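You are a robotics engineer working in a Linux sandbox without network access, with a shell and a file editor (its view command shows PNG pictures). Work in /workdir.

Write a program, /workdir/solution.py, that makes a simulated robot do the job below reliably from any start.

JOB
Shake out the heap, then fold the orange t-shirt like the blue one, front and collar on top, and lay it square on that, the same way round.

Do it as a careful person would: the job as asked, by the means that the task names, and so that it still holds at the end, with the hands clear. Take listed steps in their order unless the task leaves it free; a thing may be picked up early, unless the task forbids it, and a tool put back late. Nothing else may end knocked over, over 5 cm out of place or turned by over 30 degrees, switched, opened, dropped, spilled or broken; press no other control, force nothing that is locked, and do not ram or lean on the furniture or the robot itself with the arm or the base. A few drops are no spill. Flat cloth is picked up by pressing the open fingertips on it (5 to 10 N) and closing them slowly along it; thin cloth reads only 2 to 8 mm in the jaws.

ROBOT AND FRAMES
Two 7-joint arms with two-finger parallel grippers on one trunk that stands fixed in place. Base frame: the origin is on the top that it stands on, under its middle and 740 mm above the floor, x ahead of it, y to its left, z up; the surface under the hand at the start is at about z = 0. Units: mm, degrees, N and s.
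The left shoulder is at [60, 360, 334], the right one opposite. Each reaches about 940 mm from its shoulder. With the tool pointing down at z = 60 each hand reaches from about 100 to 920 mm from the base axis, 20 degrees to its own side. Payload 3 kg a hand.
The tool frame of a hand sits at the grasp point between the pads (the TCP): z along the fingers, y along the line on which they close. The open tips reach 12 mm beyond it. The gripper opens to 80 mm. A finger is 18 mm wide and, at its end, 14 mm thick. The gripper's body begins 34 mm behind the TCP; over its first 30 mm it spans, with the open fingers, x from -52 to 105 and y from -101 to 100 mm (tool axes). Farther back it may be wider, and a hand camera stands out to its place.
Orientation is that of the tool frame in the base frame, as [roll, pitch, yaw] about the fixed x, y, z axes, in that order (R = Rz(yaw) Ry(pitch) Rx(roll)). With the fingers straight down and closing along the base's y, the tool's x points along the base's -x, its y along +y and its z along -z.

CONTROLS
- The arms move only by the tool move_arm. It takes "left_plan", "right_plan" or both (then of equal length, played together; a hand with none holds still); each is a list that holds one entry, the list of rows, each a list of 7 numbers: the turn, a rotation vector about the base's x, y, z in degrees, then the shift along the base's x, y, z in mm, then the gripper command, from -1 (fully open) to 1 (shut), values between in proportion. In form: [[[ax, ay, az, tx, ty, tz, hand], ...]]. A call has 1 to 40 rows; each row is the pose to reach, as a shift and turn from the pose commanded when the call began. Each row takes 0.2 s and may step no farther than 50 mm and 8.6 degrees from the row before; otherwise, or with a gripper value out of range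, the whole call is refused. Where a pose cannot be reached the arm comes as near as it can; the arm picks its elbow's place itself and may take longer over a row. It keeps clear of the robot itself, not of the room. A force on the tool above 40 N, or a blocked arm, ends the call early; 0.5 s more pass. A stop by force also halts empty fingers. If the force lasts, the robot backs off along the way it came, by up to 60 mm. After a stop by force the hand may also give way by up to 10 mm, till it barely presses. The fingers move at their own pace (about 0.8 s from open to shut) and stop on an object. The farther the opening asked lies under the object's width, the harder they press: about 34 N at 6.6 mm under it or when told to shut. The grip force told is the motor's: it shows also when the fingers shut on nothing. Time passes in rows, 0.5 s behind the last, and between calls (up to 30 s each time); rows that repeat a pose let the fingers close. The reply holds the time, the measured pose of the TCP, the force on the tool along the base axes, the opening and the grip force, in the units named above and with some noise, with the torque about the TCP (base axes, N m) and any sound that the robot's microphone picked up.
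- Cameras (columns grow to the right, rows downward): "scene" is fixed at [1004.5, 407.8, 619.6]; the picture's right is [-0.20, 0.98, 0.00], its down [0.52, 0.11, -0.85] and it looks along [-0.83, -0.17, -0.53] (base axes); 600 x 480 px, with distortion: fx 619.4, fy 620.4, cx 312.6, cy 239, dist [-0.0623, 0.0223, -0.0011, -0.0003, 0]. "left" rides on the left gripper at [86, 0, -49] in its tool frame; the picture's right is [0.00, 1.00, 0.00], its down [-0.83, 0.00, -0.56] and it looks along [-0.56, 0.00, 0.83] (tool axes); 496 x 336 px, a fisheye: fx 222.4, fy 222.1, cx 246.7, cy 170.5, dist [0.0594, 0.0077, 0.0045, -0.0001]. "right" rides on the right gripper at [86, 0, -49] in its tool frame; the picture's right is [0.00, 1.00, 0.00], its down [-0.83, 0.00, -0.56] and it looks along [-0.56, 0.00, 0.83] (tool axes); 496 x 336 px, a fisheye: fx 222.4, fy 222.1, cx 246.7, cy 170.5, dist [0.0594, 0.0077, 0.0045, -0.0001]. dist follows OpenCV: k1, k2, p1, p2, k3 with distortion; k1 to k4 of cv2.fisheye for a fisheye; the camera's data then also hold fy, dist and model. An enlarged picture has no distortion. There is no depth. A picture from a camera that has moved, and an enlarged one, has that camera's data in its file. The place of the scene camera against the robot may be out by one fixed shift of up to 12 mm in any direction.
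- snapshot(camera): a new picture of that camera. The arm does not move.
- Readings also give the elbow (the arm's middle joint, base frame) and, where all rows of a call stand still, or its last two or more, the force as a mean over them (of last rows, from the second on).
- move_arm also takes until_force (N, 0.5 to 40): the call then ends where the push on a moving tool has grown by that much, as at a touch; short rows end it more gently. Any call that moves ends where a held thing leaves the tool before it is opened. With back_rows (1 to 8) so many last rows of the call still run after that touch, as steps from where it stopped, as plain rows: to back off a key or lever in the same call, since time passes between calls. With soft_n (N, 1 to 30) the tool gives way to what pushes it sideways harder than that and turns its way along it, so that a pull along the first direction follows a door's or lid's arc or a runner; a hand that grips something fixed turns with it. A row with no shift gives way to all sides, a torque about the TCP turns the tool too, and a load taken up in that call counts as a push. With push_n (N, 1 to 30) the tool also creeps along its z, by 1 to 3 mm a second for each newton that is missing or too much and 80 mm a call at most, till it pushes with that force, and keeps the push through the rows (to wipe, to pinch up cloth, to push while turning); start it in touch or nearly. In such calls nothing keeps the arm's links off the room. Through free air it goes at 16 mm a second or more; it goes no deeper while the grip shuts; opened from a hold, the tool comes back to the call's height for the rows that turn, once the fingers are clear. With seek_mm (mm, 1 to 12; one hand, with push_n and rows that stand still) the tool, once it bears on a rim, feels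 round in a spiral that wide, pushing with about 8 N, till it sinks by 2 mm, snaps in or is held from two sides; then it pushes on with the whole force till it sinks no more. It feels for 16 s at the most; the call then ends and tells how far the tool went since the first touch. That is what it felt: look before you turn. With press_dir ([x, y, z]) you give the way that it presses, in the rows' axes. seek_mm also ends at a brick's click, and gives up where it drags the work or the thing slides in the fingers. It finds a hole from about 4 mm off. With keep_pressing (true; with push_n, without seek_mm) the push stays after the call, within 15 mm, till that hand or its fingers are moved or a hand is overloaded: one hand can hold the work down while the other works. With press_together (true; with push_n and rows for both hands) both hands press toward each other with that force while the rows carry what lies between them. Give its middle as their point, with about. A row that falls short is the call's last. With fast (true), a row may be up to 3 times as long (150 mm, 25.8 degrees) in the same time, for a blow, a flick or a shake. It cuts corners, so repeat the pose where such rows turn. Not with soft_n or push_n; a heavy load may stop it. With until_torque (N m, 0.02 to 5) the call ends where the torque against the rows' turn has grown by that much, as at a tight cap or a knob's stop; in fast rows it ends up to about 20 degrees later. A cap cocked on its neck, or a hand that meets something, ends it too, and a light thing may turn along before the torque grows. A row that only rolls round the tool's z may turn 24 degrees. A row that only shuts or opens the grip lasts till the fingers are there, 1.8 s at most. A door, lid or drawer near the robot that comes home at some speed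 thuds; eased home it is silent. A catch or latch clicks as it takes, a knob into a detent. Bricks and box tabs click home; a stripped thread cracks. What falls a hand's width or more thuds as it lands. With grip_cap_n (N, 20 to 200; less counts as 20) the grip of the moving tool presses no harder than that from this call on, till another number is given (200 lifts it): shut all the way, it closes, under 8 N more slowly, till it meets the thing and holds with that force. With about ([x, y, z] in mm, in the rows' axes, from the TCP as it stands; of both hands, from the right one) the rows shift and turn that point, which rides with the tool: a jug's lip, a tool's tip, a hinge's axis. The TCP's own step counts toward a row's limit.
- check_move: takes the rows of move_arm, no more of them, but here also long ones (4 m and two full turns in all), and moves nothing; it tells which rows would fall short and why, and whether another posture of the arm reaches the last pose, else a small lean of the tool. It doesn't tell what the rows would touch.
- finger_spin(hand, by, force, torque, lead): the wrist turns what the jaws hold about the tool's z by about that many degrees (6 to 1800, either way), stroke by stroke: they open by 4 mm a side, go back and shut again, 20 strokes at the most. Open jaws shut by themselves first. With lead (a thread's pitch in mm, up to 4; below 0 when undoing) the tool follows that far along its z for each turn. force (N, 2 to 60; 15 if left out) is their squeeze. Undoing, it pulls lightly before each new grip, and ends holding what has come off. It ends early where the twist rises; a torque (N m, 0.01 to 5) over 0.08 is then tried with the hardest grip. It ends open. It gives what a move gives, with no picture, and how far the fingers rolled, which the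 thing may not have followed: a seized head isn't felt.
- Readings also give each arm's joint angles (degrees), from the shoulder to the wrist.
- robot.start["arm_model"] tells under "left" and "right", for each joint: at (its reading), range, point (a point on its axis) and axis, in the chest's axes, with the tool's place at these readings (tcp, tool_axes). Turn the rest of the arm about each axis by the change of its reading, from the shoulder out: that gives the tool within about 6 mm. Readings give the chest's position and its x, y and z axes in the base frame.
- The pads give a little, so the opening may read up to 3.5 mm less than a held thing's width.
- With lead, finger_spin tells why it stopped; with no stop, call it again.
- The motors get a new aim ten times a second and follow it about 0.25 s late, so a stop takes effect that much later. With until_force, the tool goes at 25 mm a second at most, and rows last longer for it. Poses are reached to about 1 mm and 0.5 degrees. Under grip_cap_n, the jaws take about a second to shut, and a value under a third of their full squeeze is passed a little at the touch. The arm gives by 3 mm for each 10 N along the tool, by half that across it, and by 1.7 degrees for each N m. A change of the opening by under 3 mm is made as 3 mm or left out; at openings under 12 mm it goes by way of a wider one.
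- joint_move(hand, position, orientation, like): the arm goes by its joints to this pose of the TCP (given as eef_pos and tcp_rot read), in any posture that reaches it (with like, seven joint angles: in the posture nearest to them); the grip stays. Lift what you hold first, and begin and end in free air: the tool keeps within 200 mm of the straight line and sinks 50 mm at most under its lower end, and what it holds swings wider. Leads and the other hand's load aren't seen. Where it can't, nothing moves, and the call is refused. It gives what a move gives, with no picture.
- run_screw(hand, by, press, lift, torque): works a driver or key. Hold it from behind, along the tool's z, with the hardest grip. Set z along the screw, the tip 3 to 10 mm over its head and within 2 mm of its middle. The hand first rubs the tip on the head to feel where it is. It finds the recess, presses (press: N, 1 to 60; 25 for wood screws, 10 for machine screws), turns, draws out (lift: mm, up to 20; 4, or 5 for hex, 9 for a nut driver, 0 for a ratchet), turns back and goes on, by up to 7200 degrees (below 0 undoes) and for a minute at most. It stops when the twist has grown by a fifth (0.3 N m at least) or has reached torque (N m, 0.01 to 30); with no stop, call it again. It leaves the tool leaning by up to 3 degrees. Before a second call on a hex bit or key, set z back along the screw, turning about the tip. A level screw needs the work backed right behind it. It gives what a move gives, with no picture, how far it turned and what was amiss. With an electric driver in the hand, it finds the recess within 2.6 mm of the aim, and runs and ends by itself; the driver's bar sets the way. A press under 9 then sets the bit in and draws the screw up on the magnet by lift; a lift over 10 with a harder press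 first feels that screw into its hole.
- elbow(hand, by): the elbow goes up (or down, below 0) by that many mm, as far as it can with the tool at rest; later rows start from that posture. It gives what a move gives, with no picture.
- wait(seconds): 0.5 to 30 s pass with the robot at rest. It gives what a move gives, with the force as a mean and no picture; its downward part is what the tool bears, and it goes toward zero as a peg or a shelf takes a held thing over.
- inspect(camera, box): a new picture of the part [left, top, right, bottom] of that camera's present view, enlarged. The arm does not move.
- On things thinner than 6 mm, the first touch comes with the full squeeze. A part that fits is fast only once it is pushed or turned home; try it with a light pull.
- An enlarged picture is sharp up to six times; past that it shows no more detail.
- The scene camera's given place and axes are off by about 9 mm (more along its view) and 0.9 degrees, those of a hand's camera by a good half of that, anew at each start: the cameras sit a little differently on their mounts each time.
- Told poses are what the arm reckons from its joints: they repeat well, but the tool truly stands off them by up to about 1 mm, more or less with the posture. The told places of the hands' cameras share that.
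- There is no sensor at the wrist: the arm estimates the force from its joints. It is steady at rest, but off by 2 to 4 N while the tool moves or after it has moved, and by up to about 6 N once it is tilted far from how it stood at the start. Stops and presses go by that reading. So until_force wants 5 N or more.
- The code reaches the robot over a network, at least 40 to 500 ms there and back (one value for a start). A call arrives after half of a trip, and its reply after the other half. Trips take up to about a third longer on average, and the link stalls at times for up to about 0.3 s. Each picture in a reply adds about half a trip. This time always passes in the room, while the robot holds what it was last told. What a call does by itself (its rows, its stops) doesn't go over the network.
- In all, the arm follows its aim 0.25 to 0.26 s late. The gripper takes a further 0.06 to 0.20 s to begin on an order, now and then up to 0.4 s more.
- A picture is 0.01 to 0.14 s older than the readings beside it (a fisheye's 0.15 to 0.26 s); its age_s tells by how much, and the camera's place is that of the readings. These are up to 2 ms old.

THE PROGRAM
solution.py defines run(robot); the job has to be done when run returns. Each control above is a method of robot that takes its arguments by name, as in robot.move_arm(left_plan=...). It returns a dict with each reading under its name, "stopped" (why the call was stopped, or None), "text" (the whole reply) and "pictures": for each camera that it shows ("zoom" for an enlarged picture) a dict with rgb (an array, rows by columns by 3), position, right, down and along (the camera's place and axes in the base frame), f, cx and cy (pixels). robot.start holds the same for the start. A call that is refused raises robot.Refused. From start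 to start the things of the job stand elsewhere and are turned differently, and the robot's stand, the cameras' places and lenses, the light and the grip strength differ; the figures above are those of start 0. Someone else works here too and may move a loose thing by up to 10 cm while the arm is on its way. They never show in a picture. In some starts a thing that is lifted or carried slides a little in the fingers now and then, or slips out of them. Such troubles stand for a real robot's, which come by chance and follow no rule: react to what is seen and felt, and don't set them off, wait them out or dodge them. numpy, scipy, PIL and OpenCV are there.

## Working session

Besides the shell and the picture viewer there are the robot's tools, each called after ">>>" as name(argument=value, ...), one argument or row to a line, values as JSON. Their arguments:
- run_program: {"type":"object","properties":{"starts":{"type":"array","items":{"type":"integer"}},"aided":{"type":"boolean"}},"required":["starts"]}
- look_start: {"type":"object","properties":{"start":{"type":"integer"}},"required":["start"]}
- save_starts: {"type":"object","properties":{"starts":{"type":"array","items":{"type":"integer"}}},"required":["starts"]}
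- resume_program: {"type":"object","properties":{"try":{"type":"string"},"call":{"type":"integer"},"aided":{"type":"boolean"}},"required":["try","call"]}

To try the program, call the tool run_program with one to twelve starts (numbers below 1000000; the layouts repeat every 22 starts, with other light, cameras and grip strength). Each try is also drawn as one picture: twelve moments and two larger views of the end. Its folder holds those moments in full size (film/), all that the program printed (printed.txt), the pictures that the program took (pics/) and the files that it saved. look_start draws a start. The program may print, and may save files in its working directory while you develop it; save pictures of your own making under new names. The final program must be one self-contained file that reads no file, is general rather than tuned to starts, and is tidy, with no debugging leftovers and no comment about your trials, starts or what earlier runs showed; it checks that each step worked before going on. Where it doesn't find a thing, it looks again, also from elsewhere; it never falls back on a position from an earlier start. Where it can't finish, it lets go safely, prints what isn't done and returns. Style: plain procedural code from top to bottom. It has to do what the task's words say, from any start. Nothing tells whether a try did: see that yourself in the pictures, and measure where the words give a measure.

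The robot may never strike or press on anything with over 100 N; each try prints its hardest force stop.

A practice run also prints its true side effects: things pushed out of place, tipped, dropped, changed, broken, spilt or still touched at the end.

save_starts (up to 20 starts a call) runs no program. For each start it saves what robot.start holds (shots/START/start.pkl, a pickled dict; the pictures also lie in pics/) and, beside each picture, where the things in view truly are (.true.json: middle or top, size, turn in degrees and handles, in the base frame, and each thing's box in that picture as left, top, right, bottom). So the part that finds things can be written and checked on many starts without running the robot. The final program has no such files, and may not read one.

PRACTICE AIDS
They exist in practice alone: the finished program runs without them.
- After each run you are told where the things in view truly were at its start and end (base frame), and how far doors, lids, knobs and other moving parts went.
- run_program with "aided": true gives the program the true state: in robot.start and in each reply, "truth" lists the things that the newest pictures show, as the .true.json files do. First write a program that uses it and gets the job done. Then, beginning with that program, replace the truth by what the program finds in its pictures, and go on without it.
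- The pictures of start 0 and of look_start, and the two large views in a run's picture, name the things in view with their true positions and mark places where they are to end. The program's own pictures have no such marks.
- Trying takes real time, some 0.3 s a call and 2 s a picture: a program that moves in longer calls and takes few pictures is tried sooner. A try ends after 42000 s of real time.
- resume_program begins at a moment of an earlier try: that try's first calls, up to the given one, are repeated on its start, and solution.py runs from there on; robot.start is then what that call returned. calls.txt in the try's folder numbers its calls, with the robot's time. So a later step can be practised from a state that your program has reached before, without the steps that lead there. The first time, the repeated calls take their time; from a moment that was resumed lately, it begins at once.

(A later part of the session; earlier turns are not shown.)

```bash
cd /workdir && cat dev/parts/1_head.py dev/parts/2_*.py
```

```text
"""Shakes out the orange t-shirt, folds it like the blue one and lays it square on that.

The shirt is passed from tip to tip till it hangs by its sleeves, then laid face down by its hem. Its
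sleeves and the hem's corners are folded in, it is lifted by the shoulders and laid onto the pile in an
S, front and collar on top. Every step is chosen from a new picture, so a step that failed is simply done again.

Places on the table are complex numbers, x + iy in mm. A frame is a pair (origin, direction).
A pose of a hand is [x, y, z, yaw, lean x, lean y, opening]: at yaw 0 the fingers close along y with
the camera on the robot's side, and the wrist leans by so many degrees toward x and y.
"""
import cv2
import numpy as np
from scipy.optimize import least_squares
from scipy.spatial import ConvexHull
from scipy.spatial.transform import Rotation

HANDS = ("left", "right")
OTHER = {"left": "right", "right": "left"}
SIDE = {"left": 1, "right": -1}
SHOULDER = {"left": 60 + 360j, "right": 60 - 360j}
SHOULDER_Z, UPPER_ARM, FOREARM = 334, 327, 393
CAMERA = np.array([86.0, 0, -49])
PARK = {h: np.array([460, 570 * SIDE[h], 340, -50 * SIDE[h], 0, 0, 80.0]) for h in HANDS}
# Balls (x, y, z, radius) that enclose a hand, in its tool frame, and the trunk, in the base frame.
HAND_BALLS = np.array([[0, y, -68, 36] for y in (-70, -35, 0, 35, 70)]
                      + [[0, 0, z, r] for z, r in ((-120, 50), (-165, 52), (-207, 58), (-245, 52))]
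                      + [[86, 0, -52, 27], [0, 30, -15, 20], [0, -30, -15, 20]], float)
TRUNK_BALLS = np.array([[0, 0, z, 55 if z < 160 else 25] for z in range(30, 800, 55)], float)
# The lowest points of a shut hand, and the way in which they move as it opens.
UNDERSIDE = np.array([[0, -14, 12], [0, 14, 12], [100, 0, -34]] + [[x, y, -36] for x in (-25, 25) for y in (-90, -45, 45, 90)])
JAWS = np.sign(UNDERSIDE) * [0, 1, 0] * (UNDERSIDE[:, 2:] > 0)
# At this height of the tool its fingertips press on thin cloth but just miss the bare table.
PINCH_Z = 13.4

# Half outlines: the real part runs toward the collar, the imaginary part to the side.
TOP = [-13, -1 + 46j, -27 + 100j, -42 + 140j, -58 + 170j]
SLEEVE = [-100 + 218j, -170 + 185j, -168 + 146j]
HEM = [0, 143j, -70 + 143j]
FOLDED = [87, 94 + 43j, 64 + 84j, -84 + 77j, -95]
COLLAR = np.array([70 - 50j, 55 - 39j, 44 - 25j, 38, 44 + 25j, 55 + 39j, 70 + 50j])
# How far from the shirt's middle its sides are folded, and how far below its top the shoulders are held.
FOLD_LINE, INSET = 89, 35
# How far the shirt hangs down from one tip, from two tips and from its hem.
TIP_DROP, TIPS_DROP, HEM_DROP = 420, 305, 362
# How far apart the hands hold the hem, and how far they like to draw back with it.
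HEM_SPAN, HEM_ROOM = 256, 400
# What it costs, in mm of that way, to lay the chest on the pile.
PILE_COST = 70
LAST_Z = 40
GRIP_ANGLES = 90 + np.arange(-120, 121, 15)
ROUNDS = 60

CELL = 2.5
GRID = np.arange(-100, 950, CELL)[:, None] + 1j * np.arange(-850, 850, CELL)

now = {}
scene = {}


# ---------------------------------------------------------------- plane geometry

def unit(v):
    return v / (np.abs(v) + 1e-9)


def heading(degrees):
    return np.exp(1j * np.radians(degrees))


def pair_angle(v):
    """Direction of v in degrees, counted so that 90 (from the right hand to the left) is the middle."""
    return (np.angle(v, deg=True) + 90) % 360 - 90


def over(x):
    return np.maximum(x, 0)


def place(frame, local):
    return frame[0] + frame[1] * local


def local(frame, p):
    return (p - frame[0]) / frame[1]


def in_space(p, z):
    return np.stack(np.broadcast_arrays(np.real(p), np.imag(p), z), -1)


def flat(xy):
    return xy[..., 0] + 1j * xy[..., 1]


def length(v):
    return np.linalg.norm(v, axis=-1, keepdims=True) + 1e-9


def mirrored(half):
    """The whole outline, from the end of one half round to the end of the other."""
    half = np.array(half, complex)
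    return np.r_[half[half.imag > 0][::-1].conj(), half]


def convex_sides(corners):
    sides = ConvexHull(np.c_[corners.real, corners.imag]).equations
    return flat(sides), -sides[:, 2]


def outside(sides, p):
    """How far p lies outside a convex shape (below 0: inside)."""
    return ((np.asarray(p)[..., None] * sides[0].conj()).real - sides[1]).max(-1)


def off_pile(p):
    return outside(convex_sides(place(scene["pile"], mirrored(FOLDED))), p)


def height(p, slope=45):
    """Height of what cloth at p lies on; beside the pile it slopes down to the table."""
    return scene["pile_top"] * np.clip(1 - off_pile(p) / slope, 0, 1)


# ---------------------------------------------------------------- the arms

def pose(p, z, yaw, lean=0, opening=0):
    return np.stack(np.broadcast_arrays(np.real(p), np.imag(p), z, yaw, np.real(lean), np.imag(lean), opening), -1) * 1.0


def lean_of(poses):
    return flat(poses[..., 4:])


def leaning(lean):
    return Rotation.from_rotvec(in_space(1j * lean, 0).reshape(-1, 3), degrees=True)


def tool_axes(poses):
    """The tool's x, y and z as rows."""
    yaw = heading(poses[..., 3])
    upright = np.stack([in_space(-yaw, 0), in_space(1j * yaw, 0), in_space(0 * yaw, -1)], -2)
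    return upright @ leaning(lean_of(poses)).inv().as_matrix().reshape(upright.shape)


def turn_of(poses):
    return Rotation.from_matrix(tool_axes(poses).swapaxes(-1, -2))


def across(v, axis):
    v = v - (v * axis).sum(-1, keepdims=True) * axis
    return v / length(v)


def wrist(h, poses):
    """The wrist's middle and the flange, as seen from the shoulder."""
    slant = heading(abs(lean_of(poses)))
    up = in_space(unit(lean_of(poses)) * slant.imag, slant.real)
    flange = poses[..., :3] + 210 * up - in_space(SHOULDER[h], SHOULDER_Z)
    return flange - 88 * across(flange, up), flange


def elbow(middle):
    """Where the elbow stands over an arm whose wrist has this middle."""
    reach = length(middle)
    along = (UPPER_ARM**2 + reach**2 - FOREARM**2) / (2 * reach)
    return middle / reach * along + across(np.eye(3)[2], middle / reach) * np.sqrt(over(UPPER_ARM**2 - along**2))


def leaned(h, poses):
    """The poses, leaning just enough to keep the wrist in easy reach and off the trunk, and the elbow off a wall behind.

    Near the table the jaws stay level.
    """
    tried = np.repeat(poses[..., None, :], 28, -2)
    radial, yaw, free = flat(tried) - SHOULDER[h], heading(tried[..., 3]), 1.5 * over(tried[..., 2] - 20)
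    near = np.hypot(abs(radial), tried[..., 2] + 210 - SHOULDER_Z) < 620
    lean = lean_of(tried) + np.arange(0, 56, 2) * np.where(near, unit(unit(radial) + 2), -unit(radial))
    lean = np.clip((lean / yaw).real, -12 - free, 24 + free) + 1j * np.clip((lean / yaw).imag, -free, free)
    tried[..., 4], tried[..., 5] = (lean * yaw).real, (lean * yaw).imag
    middle, flange = wrist(h, tried)
    strain = over(228 - length(middle)[..., 0]) + over(length(middle)[..., 0] - 690) + over(265 - abs(flat(flange)))
    strain += over(-(flat(elbow(middle)) / unit(flat(middle))).real - 85) + over(190 - abs(flat(middle) + SHOULDER[h]))
    return np.take_along_axis(tried, strain.round().argmin(-1)[..., None, None], -2)[..., 0, :]


def arm_balls(h, poses):
    w = wrist(h, poses)[0]
    bend = elbow(w)
    links = [bend + (w - bend) * k for k in np.linspace(0, 1, 6)] + [bend * k for k in (0, 0.35, 0.7)]
    links += [0 * w - [0, 0, down] for down in (90, 180, 270)] + [w + in_space(-60j * SIDE[h] * unit(flat(w)), 0)]
    centres = np.concatenate([poses[..., None, :3] + HAND_BALLS[:, :3] @ tool_axes(poses),
                              np.stack(links, -2) + in_space(SHOULDER[h], SHOULDER_Z)], -2)
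    return centres, np.r_[HAND_BALLS[:, 3], 84, 84, 80, 76, 70, 66, [70] * 3, 80, 80, 90, 78]


def clearance(a, b):
    apart = np.linalg.norm(a[0][..., :, None, :] - b[0][..., None, :, :], axis=-1)
    return (apart - a[1][:, None] - b[1]).min((-1, -2))


def shut_hands():
    return [h for h in HANDS if now[h][6] == 0]


def room(poses, others=None):
    """The least margin, in mm, of these poses to the arms' limits, the trunk, the pile and each other.

    Unless others tells where it is, a hand without poses is taken to hold still if shut, else to park.
    """
    others = others or {**PARK, **{h: now[h] for h in shut_hands()}}
    poses = {h: leaned(h, p) for h, p in poses.items()}
    balls = {h: arm_balls(h, poses.get(h, others[h])) for h in HANDS}
    margins = [clearance(balls["left"], balls["right"])]
    for h, p in poses.items():
        middle, flange = wrist(h, p)
        reach = length(middle)[..., 0]
        twist = SIDE[h] * (np.angle(flat(flange), deg=True) - p[..., 3]) - 45
        margins += [2 * (reach - 214), 2 * (706 - reach), 3 * (155 - abs(twist)), abs(flat(middle) + SHOULDER[h]) - 170,
                    clearance((balls[h][0], np.minimum(balls[h][1], 62)), (TRUNK_BALLS[:, :3], TRUNK_BALLS[:, 3])) - 8]
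        if "pile" in scene:
            low = p[..., None, :3] + (UNDERSIDE + JAWS * p[..., None, 6:] / 2) @ tool_axes(p)
            margins.append(8 * (low[..., 2] - height(flat(low), 18) + 2).min(-1))
    return np.min(np.broadcast_arrays(*margins), 0)


def take_bearings(hands):
    """Takes the measured poses as those from which the next rows are counted."""
    for h in hands:
        side, _, fingers = Rotation.from_euler("xyz", now["reply"][h + "_tcp_rot"], degrees=True).as_matrix().T
        lean = -unit(flat(fingers)) * np.degrees(np.arctan2(abs(flat(fingers)), -fingers[2]))
        middle = -90 * SIDE[h]
        yaw = middle + np.angle(-flat(leaning(-lean).apply(side)[0]) / heading(middle), deg=True)
        opening = min(now["reply"][h + "_opening"], 80)
        now[h] = np.r_[now["reply"][h + "_eef_pos"], yaw, lean.real, lean.imag, opening * (opening > 20)]


def rows_through(ways, speed):
    """Rows from the present poses through the waypoints, in steps of at most speed mm."""
    stops = {h: np.vstack([now[h], leaned(h, np.array(way, ndmin=2))]) for h, way in ways.items()}
    legs = np.array([np.diff(s, axis=0) for s in stops.values()])
    need = np.maximum(length(legs[..., :3]) / speed, length(legs[..., 3:6]) / (speed / 6))
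    counts = np.ceil(need.max(0)[:, 0]).astype(int)
    rows = {}
    for h, s in stops.items():
        rows[h] = np.vstack([np.linspace(a, b, n + 1)[1:] for a, b, n in zip(s, s[1:], counts)])
        rows[h][:, 6] = np.repeat(s[1:, 6], counts)
    return rows


def go(ways, speed=45, may_stop=False, anyway=False, **options):
    """Moves the hands through their waypoints; raises RuntimeError where that does not come off."""
    rows = rows_through(rows_through(ways, speed), speed * 1.08)
    if not anyway and room(rows, now).min() < min(-8, room({h: now[h] for h in rows}, now) - 2):
        raise RuntimeError("no room for the move")
    for first in range(0, len(next(iter(rows.values()))), 40):
        plans = {}
        for h in rows:
            part = rows[h][first:first + 40]
            turns = (turn_of(part) * turn_of(now[h]).inv()).as_rotvec(degrees=True)
            plans[h + "_plan"] = [np.c_[turns, part[:, :3] - now[h][:3], 1 - part[:, 6] / 40].tolist()]
        now["reply"] = reply = now["robot"].move_arm(**plans, **options, fast=speed > 45)
        now.update({h: rows[h][:first + 40][-1] for h in rows})
        if reply["stopped"] or any(length(now[h][:3] - reply[h + "_eef_pos"]) > 12 for h in rows):
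            take_bearings(rows)
            if not may_stop:
                raise RuntimeError(reply["stopped"] or "a hand fell short")


def arc(h, start, goal):
    """Waypoints that lead round the arm's own shoulder, well above the table."""
    way = np.linspace(start, goal, 4 + int(length((goal - start)[:4])[0] / 60))
    ends = flat(way[[0, -1]]) - SHOULDER[h]
    p = SHOULDER[h] + np.linspace(*abs(ends), len(way)) * np.exp(1j * np.linspace(*np.angle(ends), len(way)))
    return np.vstack([pose(p, np.maximum(way[:, 2], 150), way[:, 3], lean_of(way), goal[6])[1:-1], goal])


def swing(h, goal):
    """Takes an empty hand to this pose by its joints, with the elbow straight above the arm."""
    w, flange = wrist(h, goal)
    reach, bearing = length(w)[0], np.angle(flat(flange), deg=True)
    raised = np.degrees(np.arcsin(w[2] / reach) + np.arccos((UPPER_ARM**2 + reach**2 - FOREARM**2) / (2 * UPPER_ARM * reach)))
    bend = 206.7 - np.degrees(np.arccos((UPPER_ARM**2 + FOREARM**2 - reach**2) / (2 * UPPER_ARM * FOREARM)))
    joints = np.array([-SIDE[h] * bearing, 75.4 - raised, 0, bend, 0, 104.6 + raised - bend, SIDE[h] * (goal[3] - bearing)])
    try:
        now["reply"] = now["robot"].joint_move(hand=h, position=goal[:3].tolist(), like=joints.tolist(),
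                                               orientation=turn_of(goal).as_euler("xyz", degrees=True).tolist())
    except now["robot"].Refused:
        return go({h: arc(h, now[h], goal)}, 100)
    take_bearings([h])
    if length(now[h][:3] - goal[:3]) > 12:
        raise RuntimeError(now["reply"]["stopped"] or "a hand fell short")


def travel(goals):
    """Takes the empty hands to these poses, in an order that keeps them apart. An empty hand with none parks."""
    def merit(order):
        places, least = dict(now), 25
        for h, goal in order:
            least = min(least, room({h: arc(h, places[h], goal)}, places).min())
            places[h] = goal
        return least - 3 * len(order)

    moves = [(h, leaned(h, goals.get(h, PARK[h]))) for h in HANDS if h not in shut_hands()]
    moves = sorted(((h, goal) for h, goal in moves if length((goal - now[h])[:6]) > 8), key=lambda m: m[0] in goals)
    orders = [moves, moves[::-1]]
    orders += [[(h, PARK[h]) for h, _ in order[-count:]] + order for order in orders for count in (1, 2)]
    for h, goal in max(orders, key=merit):
        swing(h, goal)
```

```bash
cd /workdir && cat dev/parts/3_*.py
```

```text
# ---------------------------------------------------------------- seeing

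def camera_axes(picture):
    return np.array([picture["right"], picture["down"], picture["along"]], float).T


def corrected(picture):
    """The picture with its camera's place and axes put right."""
    error, axes = scene["camera_error"][HANDS.index(picture["hand"])], camera_axes(picture)
    right, down, along = (axes @ Rotation.from_rotvec(error[3:], degrees=True).as_matrix()).T
    return {**picture, "position": picture["position"] + axes @ error[:3], "right": right, "down": down, "along": along}


def from_above(picture, z, grid=GRID):
    """The logarithm of a hand camera's colours at the grid's places; nan where it does not see them."""
    x, y, depth = np.moveaxis((in_space(grid, z) - picture["position"]) @ camera_axes(picture), -1, 0)
    angle = np.arctan2(np.hypot(x, y), depth)
    spread = angle * np.polyval([*picture["dist"][3::-1], 1], angle**2) / (np.hypot(x, y) + 1e-9)
    u, v = picture["cx"] + picture["f"] * x * spread, picture["cy"] + picture["fy"] * y * spread
    rgb = cv2.GaussianBlur(picture["rgb"].astype("f4"), (0, 0), 0.6)
    colours = np.log(cv2.remap(rgb, u.astype("f4"), v.astype("f4"), cv2.INTER_LINEAR) + 4)
    clear_of_fingers = v < picture["cy"] + 58 + picture["shut"] * np.clip(1.3 * (abs(u - picture["cx"]) - 45), 0, 55)
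    colours[~(clear_of_fingers & (v > 1) & (u > 1) & (u < rgb.shape[1] - 2) & (angle < 1.02))] = np.nan
    return colours


def warmth(colours):
    return colours[..., 0] - colours[..., 2]


def redness(colours):
    return colours[..., 0] - 1.5 * colours[..., 1] + 0.5 * colours[..., 2]


def pale(colours):
    warm = cv2.GaussianBlur(warmth(colours), (0, 0), 0.7)
    return cleaned((warm < 0.55) & (warm > -0.05) & ~grown(warm < -0.2, 8), 4)


def disc(mm):
    return cv2.getStructuringElement(cv2.MORPH_ELLIPSE, (2 * round(mm / CELL) + 1,) * 2)


def grown(mask, mm):
    return cv2.dilate(mask.astype("u1"), disc(mm)) > 0


def cleaned(mask, mm):
    return cv2.morphologyEx(mask.astype("u1"), cv2.MORPH_OPEN, disc(mm)) > 0


def value_at(image, p):
    cell = (np.asarray(p) - GRID[0, 0]) / CELL
    return image[np.clip(np.rint(cell.real).astype(int), 0, GRID.shape[0] - 1),
                 np.clip(np.rint(cell.imag).astype(int), 0, GRID.shape[1] - 1)]


def area(mask):
    return mask.sum() * CELL**2


def blobs(mask):
    """The mask's separate parts with their holes filled, the largest first."""
    contours = cv2.findContours(mask.astype("u1"), cv2.RETR_EXTERNAL, cv2.CHAIN_APPROX_NONE)[0]
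    return [cv2.drawContours(np.zeros(mask.shape, "u1"), [c], 0, 1, -1) > 0
            for c in sorted(contours, key=cv2.contourArea, reverse=True)[:4]]


def even_outline(corners, smooth=1):
    """Points about 6 mm apart along a closed polygon, with their outward normals."""
    corners = np.r_[corners, corners[0]]
    way = np.r_[0, np.cumsum(abs(np.diff(corners)))]
    points = np.interp(np.linspace(0, way[-1], max(int(way[-1] / 6), 8), endpoint=False), way, corners)
    normals = unit(np.roll(points, -smooth) - np.roll(points, smooth)) / 1j
    return points, normals * np.sign((points.conj() * normals).real.sum())


def outline(mask):
    contour = max(cv2.findContours(mask.astype("u1"), cv2.RETR_EXTERNAL, cv2.CHAIN_APPROX_NONE)[0], key=len)
    points, normals = even_outline(GRID[contour[:, 0, 1], contour[:, 0, 0]], 2)
    return points + normals * CELL / 2, normals


def pattern(half):
    """The points and normals of a symmetric piece of outline that is open at its near end."""
    corners = mirrored(half)
    points, normals = even_outline(corners)
    return part_of((points, normals), (abs(points.real - corners[-1].real) > 1) | (abs(points.imag) > corners[-1].imag))


def part_of(edge, chosen):
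    return edge[0][chosen], edge[1][chosen]


def misfit(edge, model, frame):
    """Distances between seen points (rows) and model points (columns); large where they face apart."""
    facing = (edge[1][:, None] / (model[1] * frame[1])).real
    return abs(edge[0][:, None] - place(frame, model[0])) + 100 * over(0.85 - facing)


def refine(edge, model, frame):
    """Slides and turns the frame till the model lies on the nearest parts of the seen edge."""
    origin, direction = frame
    for reach in (16, 12, 9, 7, 5, 5):
        distances = misfit(edge, model, (origin, direction))
        nearest, weight = distances.argmin(1), np.exp(-(distances.min(1) / reach) ** 2 / 4)
        points, normals = place((origin, direction), model[0][nearest]), model[1][nearest] * direction
        pivot = np.average(points, weights=weight + 1e-9)
        slopes = np.c_[normals.real, normals.imag, (1j * (points - pivot) / normals).real / 100] * weight[:, None]
        gaps = ((edge[0] - points) / normals).real * weight
        x, y, turn = np.linalg.solve(slopes.T @ slopes + 0.3 * np.eye(3), slopes.T @ gaps)
        origin = pivot + x + 1j * y + (origin - pivot) * np.exp(1j * turn / 100)
        direction = direction * np.exp(1j * turn / 100)
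    return origin, direction


def fits(edge, model, directions, count):
    """Frames in which the model lies on much of the seen edge, found by voting."""
    found, middle = [], edge[0].mean()
    for direction in directions:
        i, j = np.nonzero((edge[1][:, None] / (model[1] * direction)).real > 0.96)
        cells = (edge[0][i] - model[0][j] * direction - middle) / 6 + 100 + 100j
        votes = np.histogram2d(cells.real, cells.imag, 200, [[0, 200]] * 2)[0]
        votes = cv2.GaussianBlur(votes, (0, 0), 1)
        x, y = np.unravel_index(votes.argmax(), votes.shape)
        found.append((votes.max(), middle + 6 * (x - 99.5 + 1j * (y - 99.5)), direction))
    peaks = []
    for _, origin, direction in sorted(found, key=lambda f: -f[0]):
        if all(abs(origin - o) + 200 * abs(direction - d) > 60 for o, d in peaks):
            peaks.append((origin, direction))
    return [refine(edge, model, frame) for frame in peaks[:count]]


def matched(edge, model, frame, tolerance=8):
    """For each model point, how well (0 to 1) the seen edge runs through it."""
    return np.exp(-(over(misfit(edge, model, frame).min(0) - 3) / tolerance) ** 2)


def grain_matches(pictures):
    """Pairs of rays (two picture numbers, two directions in their cameras) that meet the same wood grain."""
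    grains = []
    for picture in pictures:
        colours = from_above(picture, 0)
        wood = (warmth(colours) > 0.35) & (redness(colours) < 0.27)
        grey = np.nan_to_num(colours.mean(-1), nan=4)
        grain = cv2.GaussianBlur(grey, (0, 0), 0.5) - cv2.GaussianBlur(grey, (0, 0), 4)
        grain /= np.sqrt(cv2.GaussianBlur(grain**2, (0, 0), 8) + 1e-4)
        wood &= (abs(GRID.real - 380) < 430) & (abs(GRID.imag) < 680)
        grains.append((np.clip(128 + 45 * grain, 0, 255).astype("u1"), ~grown(~wood, 28)))
    pairs = []
    for i, j in zip(*np.triu_indices(len(pictures), 1)):
        both = (grains[i][1] & grains[j][1]).astype("u1")
        spots = cv2.goodFeaturesToTrack(grains[i][0], 150, 0.01, 12, mask=both, blockSize=15)
        for u, v in [] if spots is None else spots[:, 0].astype(int):
            window, patch = grains[j][0][v - 21:v + 22, u - 21:u + 22], grains[i][0][v - 13:v + 14, u - 13:u + 14]
            score = cv2.matchTemplate(window, patch, cv2.TM_CCOEFF_NORMED)
            a, b = np.unravel_index(score.argmax(), score.shape)
            if score[a, b] < 0.55 or min(a, b) < 1 or max(a, b) > 15:
                continue
            peak = score[a - 1:a + 2, b - 1:b + 2]
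            da, db = np.gradient(peak)
            mixed = (da[1, 2] - da[1, 0]) / 2
            bend = [[np.diff(peak[:, 1], 2)[0], mixed], [mixed, np.diff(peak[1], 2)[0]]]
            if np.linalg.eigvalsh(bend).max() < -0.015:
                shift = CELL * flat([a - 8, b - 8] - np.linalg.solve(bend, [da[1, 1], db[1, 1]]))
                rays = [(in_space(p, 0) - pictures[k]["position"]) @ camera_axes(pictures[k])
                        for k, p in ((i, GRID[v, u]), (j, GRID[v, u] + shift))]
                pairs.append([i, j, *rays[0], *rays[1]])
    return np.array(pairs).reshape(-1, 8)


def calibrate(pictures):
    """Finds how the hand cameras sit on their mounts, so that all pictures agree on the table's grain."""
    def disagreement(error, pairs, scale):
        scene["camera_error"] = error.reshape(2, 6)
        views = [corrected(p) for p in pictures]
        places, axes = np.array([v["position"] for v in views]), np.array([camera_axes(v) for v in views])
        hits = []
        for k, ray in ((pairs[:, 0].astype(int), pairs[:, 2:5]), (pairs[:, 1].astype(int), pairs[:, 5:])):
            ray = np.einsum("nij,nj->ni", axes[k], ray)
            hits.append(places[k, :2] - ray[:, :2] * places[k, 2:] / ray[:, 2:])
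        return np.r_[(hits[0] - hits[1]).ravel() / scale, error / np.tile([4, 4, 6, 0.5, 0.5, 0.5], 2)]

    scene["camera_error"] = np.zeros((2, 6))
    for scale in (3, 1):
        pairs = grain_matches([corrected(p) for p in pictures])
        best = least_squares(disagreement, scene["camera_error"].ravel(), loss="cauchy", args=(pairs, scale))
        scene["camera_error"] = best.x.reshape(2, 6)


def median_seen(views):
    """The median over the views that see a place; 0 where none does."""
    views = np.sort(views, 0)
    count = np.isfinite(views).sum(0, keepdims=True)
    middle = [np.take_along_axis(views, k, 0)[0] for k in (over(count - 1) // 2, count // 2)]
    return np.nan_to_num(np.mean(middle, 0))


def find_pile(pictures):
    """Finds the blue shirt, its height from the pictures' parallax and its collar from outline and seam."""
    model, guess = even_outline(mirrored(FOLDED)), 30
    views = [from_above(p, guess) for p in pictures]
    best = (0.6, None)
    for blob in blobs(cleaned(median_seen([warmth(v) for v in views]) < -0.1, 10)):
        edge = outline(blob)
        for frame in fits(edge, model, heading(np.arange(0, 360, 5)), 1):
            best = max(best, (matched(edge, model, frame).mean(), blob), key=lambda b: b[0])
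    if best[1] is None:
        return False
    near = grown(best[1], 25)
    whole = [k for k, v in enumerate(views) if np.isfinite(v[near]).all()
             and 0.85 < area(near & (warmth(v) < -0.1)) / area(best[1]) < 1.2]
    if not whole:
        return False
    slopes, places = [[0, 0, 0.05]], [0.05 * guess]
    for k in whole:
        middle, eye = GRID[near & (warmth(views[k]) < -0.1)].mean(), np.array(pictures[k]["position"])
        lean = (flat(eye) - middle) / (eye[2] - guess)
        slopes += [[1, 0, -lean.real], [0, 1, -lean.imag]]
        places += [(middle - lean * guess).real, (middle - lean * guess).imag]
    x, y, z = np.linalg.lstsq(slopes, places, rcond=None)[0]
    scene["pile_top"] = z + 13
    colours = median_seen([from_above(pictures[k], z + 8) for k in whole])
    edge = outline(blobs(cleaned(near & (warmth(colours) < -0.1), 10))[0])
    grey = cv2.GaussianBlur(colours.mean(-1), (0, 0), 1)

    def likeness(frame):
        seam = value_at(grey, place(frame, COLLAR - 14)) - value_at(grey, place(frame, COLLAR))
        return matched(edge, model, frame, 4).mean() + 3 * np.median(seam)

    first = fits(edge, model, heading(np.arange(0, 360, 5)), 1)[0]
    scene["pile"] = max((refine(edge, model, (x + 1j * y, first[1] * 1j**k)) for k in range(4)), key=likeness)
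    return True


def find_table(pictures):
    """Finds the table's four edges. One that does not show clearly is put just beyond what stands on it."""
    slopes = []
    for colours in (from_above(p, 0) for p in pictures):
        tints = cv2.GaussianBlur(np.dstack([warmth(colours), 2 * redness(colours), colours.mean(-1) / 2]), (0, 0), 1.3)
        slopes.append(np.gradient(tints, CELL, axis=(0, 1)))
    slope = flat(np.moveaxis(median_seen(slopes), 0, -1))
    strength = length(abs(slope))[..., 0]
    steep = strength > 0.002
    weight = np.minimum(strength[steep] / 0.006, 1) * CELL**2 / 12
    slope, points = slope[steep] / strength[steep][:, None], GRID[steep]
    standing = np.r_[list(SHOULDER.values()), place(scene["pile"], mirrored(FOLDED))]

    def edge_toward(normal):
        nearest = (standing / normal).real.max()
        beyond = (points / normal).real - nearest
        square_on = ((slope / normal).real ** 2).sum(1) ** 2
        lengths = np.bincount((beyond[beyond > 0] / 4).astype(int), (weight * square_on)[beyond > 0], 400)
        lengths = np.convolve(lengths, np.ones(3), "same") - np.convolve(lengths, np.ones(21) / 7, "same")
        return lengths.max(), nearest + (4 * lengths.argmax() + 2 if lengths.max() > 280 else 45)

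    def sides(angle):
        return np.array([edge_toward(heading(angle) * 1j**k) for k in range(4)])

    angle = max(np.arange(0, 90, 1.5), key=lambda a: sides(a)[:, 0].sum())
    angle = max(angle + np.arange(-1, 1.1, 0.5), key=lambda a: sides(a)[:, 0].sum())
    scene["table"] = heading(angle) * 1j ** np.arange(4), sides(angle)[:, 1]


def follow_pile(pictures):
    """Keeps the pile's place up to date from as much of its edge as shows."""
    points, normals = [], []
    for picture in pictures:
        colours = from_above(picture, scene["pile_top"] - 5)
        blue = cleaned((warmth(colours) < -0.1) & (abs(GRID - scene["pile"][0]) < 260), 5)
        blue &= outside(scene["table"], GRID) < 20
        for blob in blobs(blue):
            p, n = outline(blob)
            beside = value_at(colours, p + 9 * n)
            free = (redness(beside) < scene["wood"] + 0.1) & (warmth(beside) > 0.5) & (area(blob) > 1500)
            points, normals = np.r_[points, p[free]], np.r_[normals, n[free]]
    if len(points) > 40:
        edge, model = (points, normals), even_outline(mirrored(FOLDED))
        frames = fits(edge, model, scene["pile"][1] * heading(np.arange(-40, 41, 5)), 1)
        frames.append(refine(edge, model, scene["pile"]))
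        shares = [matched(edge, model, frame, 4).mean() for frame in frames]
        if max(shares) > 0.45:
            scene["pile"] = frames[int(shares[1] > shares[0] - 0.1)]


def find_shirt(colours):
    """What a view from above shows of the orange shirt, or None."""
    on_table = (outside(scene["table"], GRID) < -3) & (abs(GRID) > 70)
    for h in HANDS:
        on_table &= abs(GRID - SHOULDER[h]) > 105
    red, warm = (cv2.GaussianBlur(tint(colours), (0, 0), 0.7) for tint in (redness, warmth))
    wood = on_table & (warm > 0.5) & (red < 0.27)
    if area(wood) < 5000:
        return None
    scene["wood"] = np.median(red[wood])
    orange = cleaned(on_table & (red > scene["wood"] + 0.125) & (warm > red + 0.33), 2.5)
    parts = blobs(orange)
    if not parts or area(parts[0]) < 4000:
        return None
    near = grown(parts[0], 40)
    daisy = pale(colours) & near & (outside(convex_sides(GRID[orange & near]), GRID) < 0)
    mask = blobs(orange | grown(daisy, 4))[0]
    return {"mask": mask, "edge": outline(mask), "print": GRID[daisy & mask], "middle": GRID[mask].mean(),
            "whole": np.isfinite(red[grown(mask, 10)]).all()}


def eye(p, z, yaw, tilt=22):
    """The pose that puts a hand's camera at this place, looking nearly straight down."""
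    poses = pose(p, z, yaw, tilt * heading(yaw), 80)
    poses[..., :3] -= CAMERA @ tool_axes(poses)
    return poses


def snap(hands):
    now["robot"].wait(seconds=0.5)
    return [{**now["robot"].snapshot(camera=h)["pictures"][h], "hand": h, "shut": h in shut_hands()} for h in hands]


def survey(turn=0):
    """Looks over the whole table from six places; gives the middle of the orange shirt, or None."""
    pictures = []
    for p, z, yaw, tilt in ((400 + 200j, 620, 0, 22), (430 + 400j, 500, -80, 22), (520 + 230j, 520, -165, 30)):
        travel({h: eye(p.real + 1j * SIDE[h] * (p.imag + 2 * turn), z, SIDE[h] * (yaw + turn), tilt) for h in HANDS})
        pictures += snap(HANDS)
    calibrate(pictures)
    pictures = [corrected(p) for p in pictures]
    if not find_pile(pictures):
        return None
    find_table(pictures)
    shirt = find_shirt(median_seen([from_above(p, 4) for p in pictures]))
    return shirt and shirt["middle"]


def glance(p, z=520):
    """Looks down on p with an empty hand; gives what shows of the shirt, or None."""
    choices = []
    for h in HANDS:
        if h not in shut_hands():
            poses = eye(p, z, -90 * SIDE[h] + np.arange(-120, 121, 15))
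            effort = abs(poses[:, 3] - now[h][3]) + abs(p - SHOULDER[h]) - 30 * np.minimum(room({h: poses}), 25)
            effort += 40 * abs(lean_of(leaned(h, poses)) - lean_of(poses))
            choices.append((effort.min(), h, poses[effort.argmin()]))
    _, h, goal = min(choices, key=lambda c: c[0])
    travel({h: goal})
    picture = corrected(snap([h])[0])
    follow_pile([picture])
    shirt = find_shirt(from_above(picture, height(p) + 18 if scene["lay"][0] == "folded" else height(GRID) + 4))
    if shirt:
        scene["shirt"] = shirt["middle"]
    return shirt


def look():
    """Looks at the shirt where it is thought to lie, and again till all of it is in view."""
    for z in (540, 580, 620):
        shirt = glance(scene["shirt"], z)
        if shirt and shirt["whole"]:
            break
    return shirt
```

```bash
cd /workdir && cat dev/parts/4_*.py dev/parts/5_*.py
```

```text
# ---------------------------------------------------------------- handling cloth

def holding(hands, middle, z, angle, span=0, roll=10):
    """Poses of shut hands that stand span apart along angle, with their cameras outward.

    The wrists of hands that are close together roll apart, unless the arm is bent too sharply for that.
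    """
    poses = {}
    for h in hands:
        outward = SIDE[h] * heading(angle)
        p = middle + outward * span / 2
        lean = (len(hands) == 2) * (np.asarray(span) < 200) * np.clip((abs(p - SHOULDER[h]) + z - 390) / 8, 0, roll)
        poses[h] = pose(p, np.maximum(z, height(p, 5) + 22), angle - 90 - 90 * SIDE[h], outward * lean)
    return poses


def descent(h, grip, opening, inward, levels):
    """Poses so far above a pinch, with the jaws open and the finger on the inward side over the grip."""
    p = flat(grip) - inward * opening / 2
    lean = lean_of(leaned(h, pose(p, PINCH_Z, grip[..., 3], lean_of(grip))))
    z = PINCH_Z + 0.15 * abs(lean) + scene["pile_top"] * (off_pile(p) < -5)
    return pose(p[..., None], z[..., None] + levels, grip[..., 3:4], lean[..., None], opening)


def pinch_room(grips, opening, inward=0):
    return room({h: descent(h, grip, opening, inward, [135, 60, 0]) for h, grip in grips.items()}).min(-1)


def holds(h, least=0.7):
    return h in shut_hands() and least < now["reply"][h + "_opening"]


def check_hold(hands):
    for h in hands:
        if not holds(h):
            raise RuntimeError(f"the {h} hand holds no cloth")


def pinch(grips, opening, inward=0, least=1.5):
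    """Presses the open fingertips on the cloth and shuts them slowly; the one on the inward side stands still."""
    above = {h: descent(h, grip, opening, inward, [135, 42]) for h, grip in grips.items()}
    aside = {h: flat(grip) - np.mean([flat(g) for g in grips.values()]) for h, grip in grips.items()}
    if pinch_room(grips, opening, inward) < -8:
        raise RuntimeError("no room for the pinch")
    travel({h: way[0] + pose(unit(aside[h]) * over(150 - abs(aside[h])), 0, 0) for h, way in above.items()})
    go(above, 100)
    gaps = np.r_[np.linspace(opening, 12, 5), 0, 0]
    for h, grip in grips.items():
        on_pile = above[h][1, 2] > 80
        way = descent(h, grip, opening, inward, [25, 20, 15, 10, 6, 4, 2] + [0, -2, -4] * int(on_pile))
        for deeper in (0, 0.6, 1.2):
            go({h: way}, may_stop=True, anyway=True, until_force=9 if on_pile else 12)
            z = max(way[-1, 2] - 2, now["reply"][h + "_eef_pos"][2] - 2.2) - deeper
            go({h: pose(flat(grip) - inward * gaps / 2, z + (gaps == 0), grip[3], lean_of(way[-1]), gaps)}, may_stop=True, anyway=True)
            if holds(h, least) or z > way[6, 2] + 14:
                break
            go({h: pose(flat(now[h]), now[h][2] + np.array([4, 4, 4]), grip[3], lean_of(now[h]), opening)}, anyway=True)
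    check_hold(grips)


def let_go(hands, toward, opening, stroke=0, climb=0):
    """Opens with one finger standing still, strokes the cloth's edge flat and rises."""
    shifts = toward * (opening * np.array([0.25] + [0.5] * 6) + stroke * np.array([0, 0, 0, 0.5, 1, 1, 1]))
    rises = np.array([0, 0, 0, climb / 2, climb, 50, 110])
    gaps = opening * np.array([0.5] + [1] * 6)
    keep = [0, 1, 2, 3, 4, 5, 6] if stroke > 20 else [0, 1, 2, 4, 5, 6] if stroke else [0, 1, 2, 5, 6]
    go({h: pose(flat(now[h]) + shifts, now[h][2] + rises, now[h][3], lean_of(now[h]), gaps)[keep] for h in hands}, anyway=True)


def set_down(hands):
    """Lowers what these hands hold, opens them and lifts them clear."""
    ways = {}
    for h in hands:
        low = min(now[h][2], height(flat(now[h])) + 45)
        lean = unit(lean_of(now[h])) * min(abs(lean_of(now[h])), 12) * (abs(flat(now["left"] - now["right"])) < 200)
        ways[h] = pose(flat(now[h]), low + np.array([0, 0, 0, 0, 110]), now[h][3], lean, np.array([0, 34, 34, 34, 34]))
    if ways:
        go(ways)


def lift(goals, speed):
    """Peels the held shirt off what it lies on and takes it to these poses. It must not drag over the pile."""
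    start, end = (np.mean([flat(poses[h]) for h in goals]) for poses in (now, goals))
    along = scene["shirt"] - start
    share, ways = np.array([0, 0.1, 0.4, 0.7, 1]), {}
    for peel in (1.2, 0.8, 0.4, 0) if off_pile(start + along * np.arange(3)).min() < -10 else (0.4, 0):
        middle = start + peel * along * np.array([0.2, 0.75, 1, 0.5, 0]) + (end - start) * np.array([0, 0, 0, 0.5, 1])
        for h, goal in goals.items():
            first, last = flat(now[h]) - start + 1e-6, flat(goal) - end + 1e-6
            ways[h] = now[h] + np.outer(share, goal - now[h])
            z = now[h][2] + (goal[2] - now[h][2]) * np.array([0.15, 0.5, 1, 1, 1])
            ways[h][:, :3] = in_space(middle + first * (last / first) ** share, z)
        if room(rows_through(ways, speed), now)[1:].min() > -5:
            break
    go(ways, speed)
    check_hold(goals)


def recover(keep_hold):
    """After a hitch: opens the hands and lifts them clear. One that holds the shirt up may keep it."""
    now["reply"] = now["robot"].wait(seconds=0.5)
    take_bearings(HANDS)
    keeper = [h for h in HANDS if keep_hold and holds(h) and now[h][2] > 120][:1]
    for h in (None, *HANDS):
        try:
            if h is None:
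                if not keeper and any(map(holds, HANDS)):
                    set_down(shut_hands())
            elif h in keeper:
                scene["shirt"] = flat(now[h])
            elif now[h][6] == 0 or now[h][2] < 120:
                go({h: pose(flat(now[h]), now[h][2] + np.zeros(3), now[h][3], lean_of(now[h]), 34)}, anyway=True)
                go({h: pose(flat(now[h]), max(now[h][2], 150), now[h][3], lean_of(now[h]), 34)})
        except (RuntimeError, now["robot"].Refused) as hitch:
            print("while letting go:", hitch)


# ---------------------------------------------------------------- choosing places

def awkward(h, p):
    """How hard it is for this hand to work at p."""
    reach = abs(p - SHOULDER[h])
    cramped = over(310 - reach) + 2 * over(280 - reach) + 3 * over(260 - abs(p - SHOULDER[OTHER[h]]))
    return cramped + over(reach - 680) + over(170 - np.real(p))


def pair_cost(frame, spot):
    """How hard it is to work with the left hand at this spot of the frame and the right one opposite."""
    askew = abs(np.angle(frame[1], deg=True))
    return awkward("left", place(frame, spot)) + awkward("right", place(frame, np.conj(spot))) + askew / 4


def crowding(frame, half, mind_pile=True):
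    """The cost of a cloth of this half outline reaching onto the pile, against the arms or over the table's edge."""
    free = [-outside(scene["table"], GRID) - 5] + [abs(GRID - s) - 105 for s in SHOULDER.values()]
    free += [off_pile(GRID) - 15] * mind_pile
    rim = even_outline(mirrored(half))[0]
    points = place((frame[0][:, None], frame[1][:, None]), np.r_[rim[::4], (rim[::12] + rim.mean()) / 2, rim.mean()])
    depth = over(-value_at(np.min(free, 0), points)).max(1)
    return 5 * depth + depth**2 / 4


def spots(xs, ys, angles, lengths=0):
    """Every combination of a place, a direction and a length."""
    return [a.ravel() for a in np.meshgrid(xs[:, None] + 1j * ys, heading(angles), lengths)]


def cheapest(cost, margin):
    """The index of the cheapest candidate that leaves the arms room (margin gives that)."""
    for chunk in np.argsort(cost)[:1600].reshape(-1, 40):
        spare = margin(chunk)
        if spare.max() > 6:
            return chunk[np.argmin(cost[chunk] + over(20 - spare) + 1e4 * (spare <= 6))]
    raise RuntimeError("no room to lay the shirt")


# ---------------------------------------------------------------- shaking out

def shake_and_lay(hands, frame, laid, cost, drop, span=0, halt=999):
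    """Lifts the held shirt, shakes it and lays its free end out flat; the hands keep their hold.

    The cheapest of the candidates is taken and given back: frame is where the free end comes to lie,
    pointing away from the hands, laid is how far they have room to draw back and drop how high they begin.
    """
    def way(k):
        away, far = frame[1][k, None], laid[k, None]
        back = np.minimum(far, [-20, -65, 25, -20, 5, 110, halt, 999])
        z = (drop + 0 * laid)[k, None] - back + [95, 95, 95, 50, 0, 0, 0, 0]
        z[..., -1] = 45
        spans = span - over(span - HEM_SPAN) * np.array([0, 0, 0, 0, 0, 0.7, 1, 1])
        angle = pair_angle(away * (1j if len(hands) == 2 else -SIDE[hands[0]]))
        return holding(hands, frame[0][k, None] - away * back, z, angle, spans)

    k = cheapest(cost, lambda k: (room(way(k), PARK) + [0, 10, 10, 0, 0, 0, 0, 0]).min(-1))
    ways = way(k)
    scene["lay"] = None, None
    travel({})
    lift({h: p[0] for h, p in ways.items()}, 90)
    go({h: p[[2, 1] * 3 + [0] * 5] for h, p in ways.items()}, 135)
    go({h: p[3:-1] for h, p in ways.items()})
    scene["shirt"] = frame[0][k] - frame[1][k] * min(laid[k], 300) / 2
    check_hold(hands)
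    return (frame[0][k], frame[1][k]), laid[k]


def lay_in_line(h):
    """Lays the shirt that hangs from this hand in a line, with its lowest tip toward the other hand."""
    end, away, laid = spots(np.arange(160, 401, 20), SIDE[h] * np.arange(20, 261, 20),
                            -90 * SIDE[h] + np.arange(-45, 46, 7.5), 270)
    frame = (end + away * laid, away)
    cost = crowding(frame, [100 + 70j, -300 + 70j]) / 2 + 2 * awkward(OTHER[h], place(frame, 66)) + awkward(h, end) / 2
    cost += abs(frame[0] - 280 + 50j * SIDE[h]) / 3
    return shake_and_lay([h], frame, laid, cost, TIP_DROP)[0]


def toward_trunk(lengths, aside):
    """Candidates for a lay with both hands that ends before the trunk: frames, lengths and costs."""
    end, away, laid = spots(np.arange(110, 321, 15), np.arange(-aside, aside + 1, 15), np.arange(-45, 46, 7.5), lengths)
    return (end + away * laid, away), laid, lengths.max() - laid + 0.15 * pair_cost((end, away), 130j)


def lay_by_tips(keeper):
    """Lays out what hangs below the two held tips. The keeper holds on, the other hand lets go."""
    frame, laid, cost = toward_trunk(np.arange(100, 211, 10), 90)
    cost += crowding(frame, [12 + 150j, -90 + 170j, -190 + 170j]) + pair_cost(frame, -30 + 128j)
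    span = np.clip(abs(flat(now["left"] - now["right"])), 200, 320)
    lay, _ = shake_and_lay(HANDS, frame, laid, cost, TIPS_DROP, span)
    set_down([OTHER[keeper]])
    scene.update(lay=("by two tips", lay), shirt=place(lay, -70 - 70j * SIDE[keeper]))


def hem_lays():
    """Candidates for a lay by the hem: frames, lengths, costs and drops. If need be, the chest lies on the pile."""
    frame, laid, cost = toward_trunk(np.arange(HEM_ROOM - 135, HEM_ROOM + 1, 15), 150)
    half = [-55, 8 + 72j, -35 + 195j, -90 + 230j, -170 + 195j, -250 + 145j]
    cost += pair_cost(frame, -45 + 72j)
    for pinched, weight in ((-102 + 160j, 1), (-102 - 160j, 1), (55 - laid + 105j, 0.3), (55 - laid - 105j, 0.3)):
        cost += weight * np.minimum(*(awkward(h, place(frame, pinched)) for h in HANDS))
    beside = crowding(frame, half) + 1.3 * over(30 - off_pile(frame[0]))
    upon = crowding(frame, half, False) + PILE_COST
    for side in (1j, -1j):
        upon += 2 * over(32 + off_pile(place(frame, -35 + 72 * side))) + 2 * over(55 - off_pile(place(frame, -95 + 175 * side)))
    return frame, laid, cost + np.minimum(beside, upon), HEM_DROP + scene["pile_top"] * (upon < beside)


def daisy_ahead(lay):
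    """Whether the hands that hold the hem see the daisy on the chest that lies before them."""
    grid = place(lay, np.arange(-185, -70, CELL)[:, None] + 1j * np.arange(-70, 70, CELL))
    return any(area(pale(from_above(corrected(p), height(grid) + 4, grid))) > 400 for p in snap(HANDS))


def lay_by_hem(grips, inward):
    """Takes the hem's corners and lays the shirt out with its collar away from the robot, if that is face down."""
    pinch(grips, 28, inward)
    lay, laid = shake_and_lay(HANDS, *hem_lays(), HEM_SPAN, 220)
    if daisy_ahead(lay):
        return lay_by_tips(HANDS[int(lay[1].imag > 0)])
    taut = HEM_DROP - 22 - 0.7 * height(place(lay, -35), 5)
    back = min(laid - 12, taut)
    ends = holding(HANDS, place(lay, -np.array([back, laid])), 30, pair_angle(1j * lay[1]), HEM_SPAN)
    for h, (end, last) in ends.items():
        lean = lean_of(leaned(h, last))
        ends[h] = pose(flat(end), 20 + 0.42 * abs(lean), end[3], lean)
    go(ends)
    let_go(HANDS, -lay[1], 24, min(laid - 12 - back, 48))
    scene["lay"] = "by the hem", lay


def best_grip(h, spot, inward):
    """A grip for this spot, across the inward direction if there is room for that, and its margin."""
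    grips = holding([h], spot, 0, GRIP_ANGLES)
    spare = pinch_room(grips, 40)
    k = np.argmax(np.minimum(spare, 20) - abs(GRIP_ANGLES - 90) / 30 + 5 * abs((heading(GRIP_ANGLES) / inward).real))
    return {h: grips[h][k]}, spare[k]


def take(hands, spot, inward):
    """Pinches this spot with the first of these hands that has room; gives that hand."""
    for h in hands:
        grip, spare = best_grip(h, spot, inward)
        if spare > 0:
            pinch(grip, 40)
            return h
    raise RuntimeError("the shirt is out of reach")


def just_inside(shirt, tip):
    """A spot on the cloth just inside this point of its outline, and the direction that leads there."""
    inward = unit(GRID[shirt["mask"] & (abs(GRID - tip) < 45)].mean() - tip)
    return tip + 24 * inward, inward


def outermost(shirt, frame, around, outward, within):
    """The outline's outermost point near this place of the frame."""
    points = local(frame, shirt["edge"][0])
    return shirt["edge"][0][np.argmax((points / outward).real - 100 * over(abs(points - around) - within))]


def best_fit(shirt, model, directions):
    frame = fits(shirt["edge"], model, directions, 1)[0]
    return matched(shirt["edge"], model, frame).mean(), frame


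def face_up(shirt, around):
    return np.sum(abs(shirt["print"] - around) < 70) * CELL**2 > 600


def edge_along(shirt, frame, start, direction):
    """How far the cloth reaches from a point of the frame in this direction."""
    steps = np.arange(0, 260.0)
    on_cloth = value_at(shirt["mask"], place(frame, start + direction * steps))
    return steps[on_cloth.argmin()]


def pair_grips(shirt, frame, asides, inset):
    """Grips for both hands at these places across the frame, just inside the far edge, and their inward direction."""
    left, right = (place(frame, 1j * s - 70 - inset + edge_along(shirt, frame, 1j * s - 70, 1)) for s in asides)
    return holding(HANDS, (left + right) / 2, 0, pair_angle(left - right), abs(left - right)), 1j * unit(left - right)


def flat_hem(shirt, lay):
    """The grips for the hem's corners and their inward direction, if the hem lies flat there; else None."""
    share, frame = best_fit(shirt, pattern(HEM), lay[1] * heading(np.arange(-30, 31, 3)))
    if share < 0.865 or area(shirt["mask"]) < 45000:
        return None
    asides = [side * (np.clip(edge_along(shirt, frame, -24, 1j * side), 125, 160) - 18) for side in (1, -1)]
    return pair_grips(shirt, frame, asides, 32)


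def flat_shoulders(shirt, lay):
    """The grips for the shoulders and their inward direction, if they lie flat and face down there; else None."""
    share, frame = best_fit(shirt, pattern(TOP), lay[1] * heading(np.arange(-24, 25, 3)))
    if share < 0.8 or len(shirt["print"]) * CELL**2 > 100 or area(shirt["mask"]) < 55000:
        return None
    return pair_grips(shirt, frame, (125, -125), 32)


def lay_by_shoulders(grips, inward):
    pinch(grips, 28, inward)
    lay_by_tips("left")


def spread_by_tip(shirt, merit):
    """Lifts the shirt by the point of its outline with the most merit, then takes its lowest tip as well."""
    set_down(shut_hands())
    points, normals = shirt["edge"]
    inside = points - 24 * normals
    unsound = over(outside(scene["table"], points) + 30) + 3 * over(40 - abs(off_pile(inside) - 5))
    unsound += np.minimum(*(awkward(h, inside) for h in HANDS))
    luck = now["dice"].uniform(0, 1 + 40 * scene["hitches"], len(points))
    spot, inward = just_inside(shirt, points[np.argmax(merit - unsound + luck)])
    pass_on(take(sorted(HANDS, key=lambda h: awkward(h, spot) + abs(spot - SHOULDER[h]) / 20), spot, inward))


def pass_on(h):
    """Lays out the shirt that hangs from this hand, and takes its lowest tip with the other."""
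    line = lay_in_line(h)
    shirt = glance(line[0])
    if shirt is None:
        raise RuntimeError("the shirt is out of sight")
    lay_by_tips(take([OTHER[h]], *just_inside(shirt, outermost(shirt, line, -80, 1, 220))))


def make_way(h, spot, lay):
    """Draws the held tip aside, without pulling at this spot, till the other hand has room to take that."""
    here = flat(now[h])
    p = place((here, lay[1]), np.arange(-40, 221, 20)[:, None] + 1j * SIDE[h] * np.arange(0, 241, 20))
    p = np.r_[here, p[(abs(p - spot) < max(abs(here - spot), 200) + 15) & (SIDE[h] * ((p - spot) / lay[1]).imag > 30)]]
    aside = pose(p, 85, now[h][3])
    grips = holding([OTHER[h]], spot, 0, GRIP_ANGLES[::2])[OTHER[h]]
    spare = room({h: aside[:, None, None], OTHER[h]: descent(OTHER[h], grips, 40, 0, [135, 60, 0])}).min(-1).max(-1)
    go({h: aside[np.argmax(np.minimum(spare, 22) - abs(p - here) / 12)]}, 70)


def change_over(shirt, lay, keeper):
    """The free hand takes the far corner on the keeper's side, so that the hold moves on by one edge of the shirt."""
    for may_make_way in (True, False):
        points = shirt["edge"][0]
        merit = (local(lay, points) / (1 + 0.6j * SIDE[keeper])).real - 3 * over(140 - abs(points - flat(now[keeper])))
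        spot, inward = just_inside(shirt, points[merit.argmax()])
        if best_grip(OTHER[keeper], spot, inward)[1] > 0:
            return lay_by_tips(take([OTHER[keeper]], spot, inward))
        if may_make_way:
            make_way(keeper, spot, lay)
            shirt = look() or shirt
    return spread_by_tip(shirt, merit)


def spread_further(shirt, lay):
    """Goes on from a lay by two tips: both hands take the hem or the shoulders if those lie flat, else one takes a corner."""
    for find, lay_out in ((flat_hem, lay_by_hem), (flat_shoulders, lay_by_shoulders)):
        grips = find(shirt, lay)
        if grips and pinch_room(grips[0], 28, grips[1]) > -3:
            return set_down(shut_hands()) if shut_hands() else lay_out(*grips)
    if shut_hands():
        return change_over(shirt, lay, shut_hands()[0])
    return spread_by_tip(shirt, local(lay, shirt["edge"][0]).real)
```

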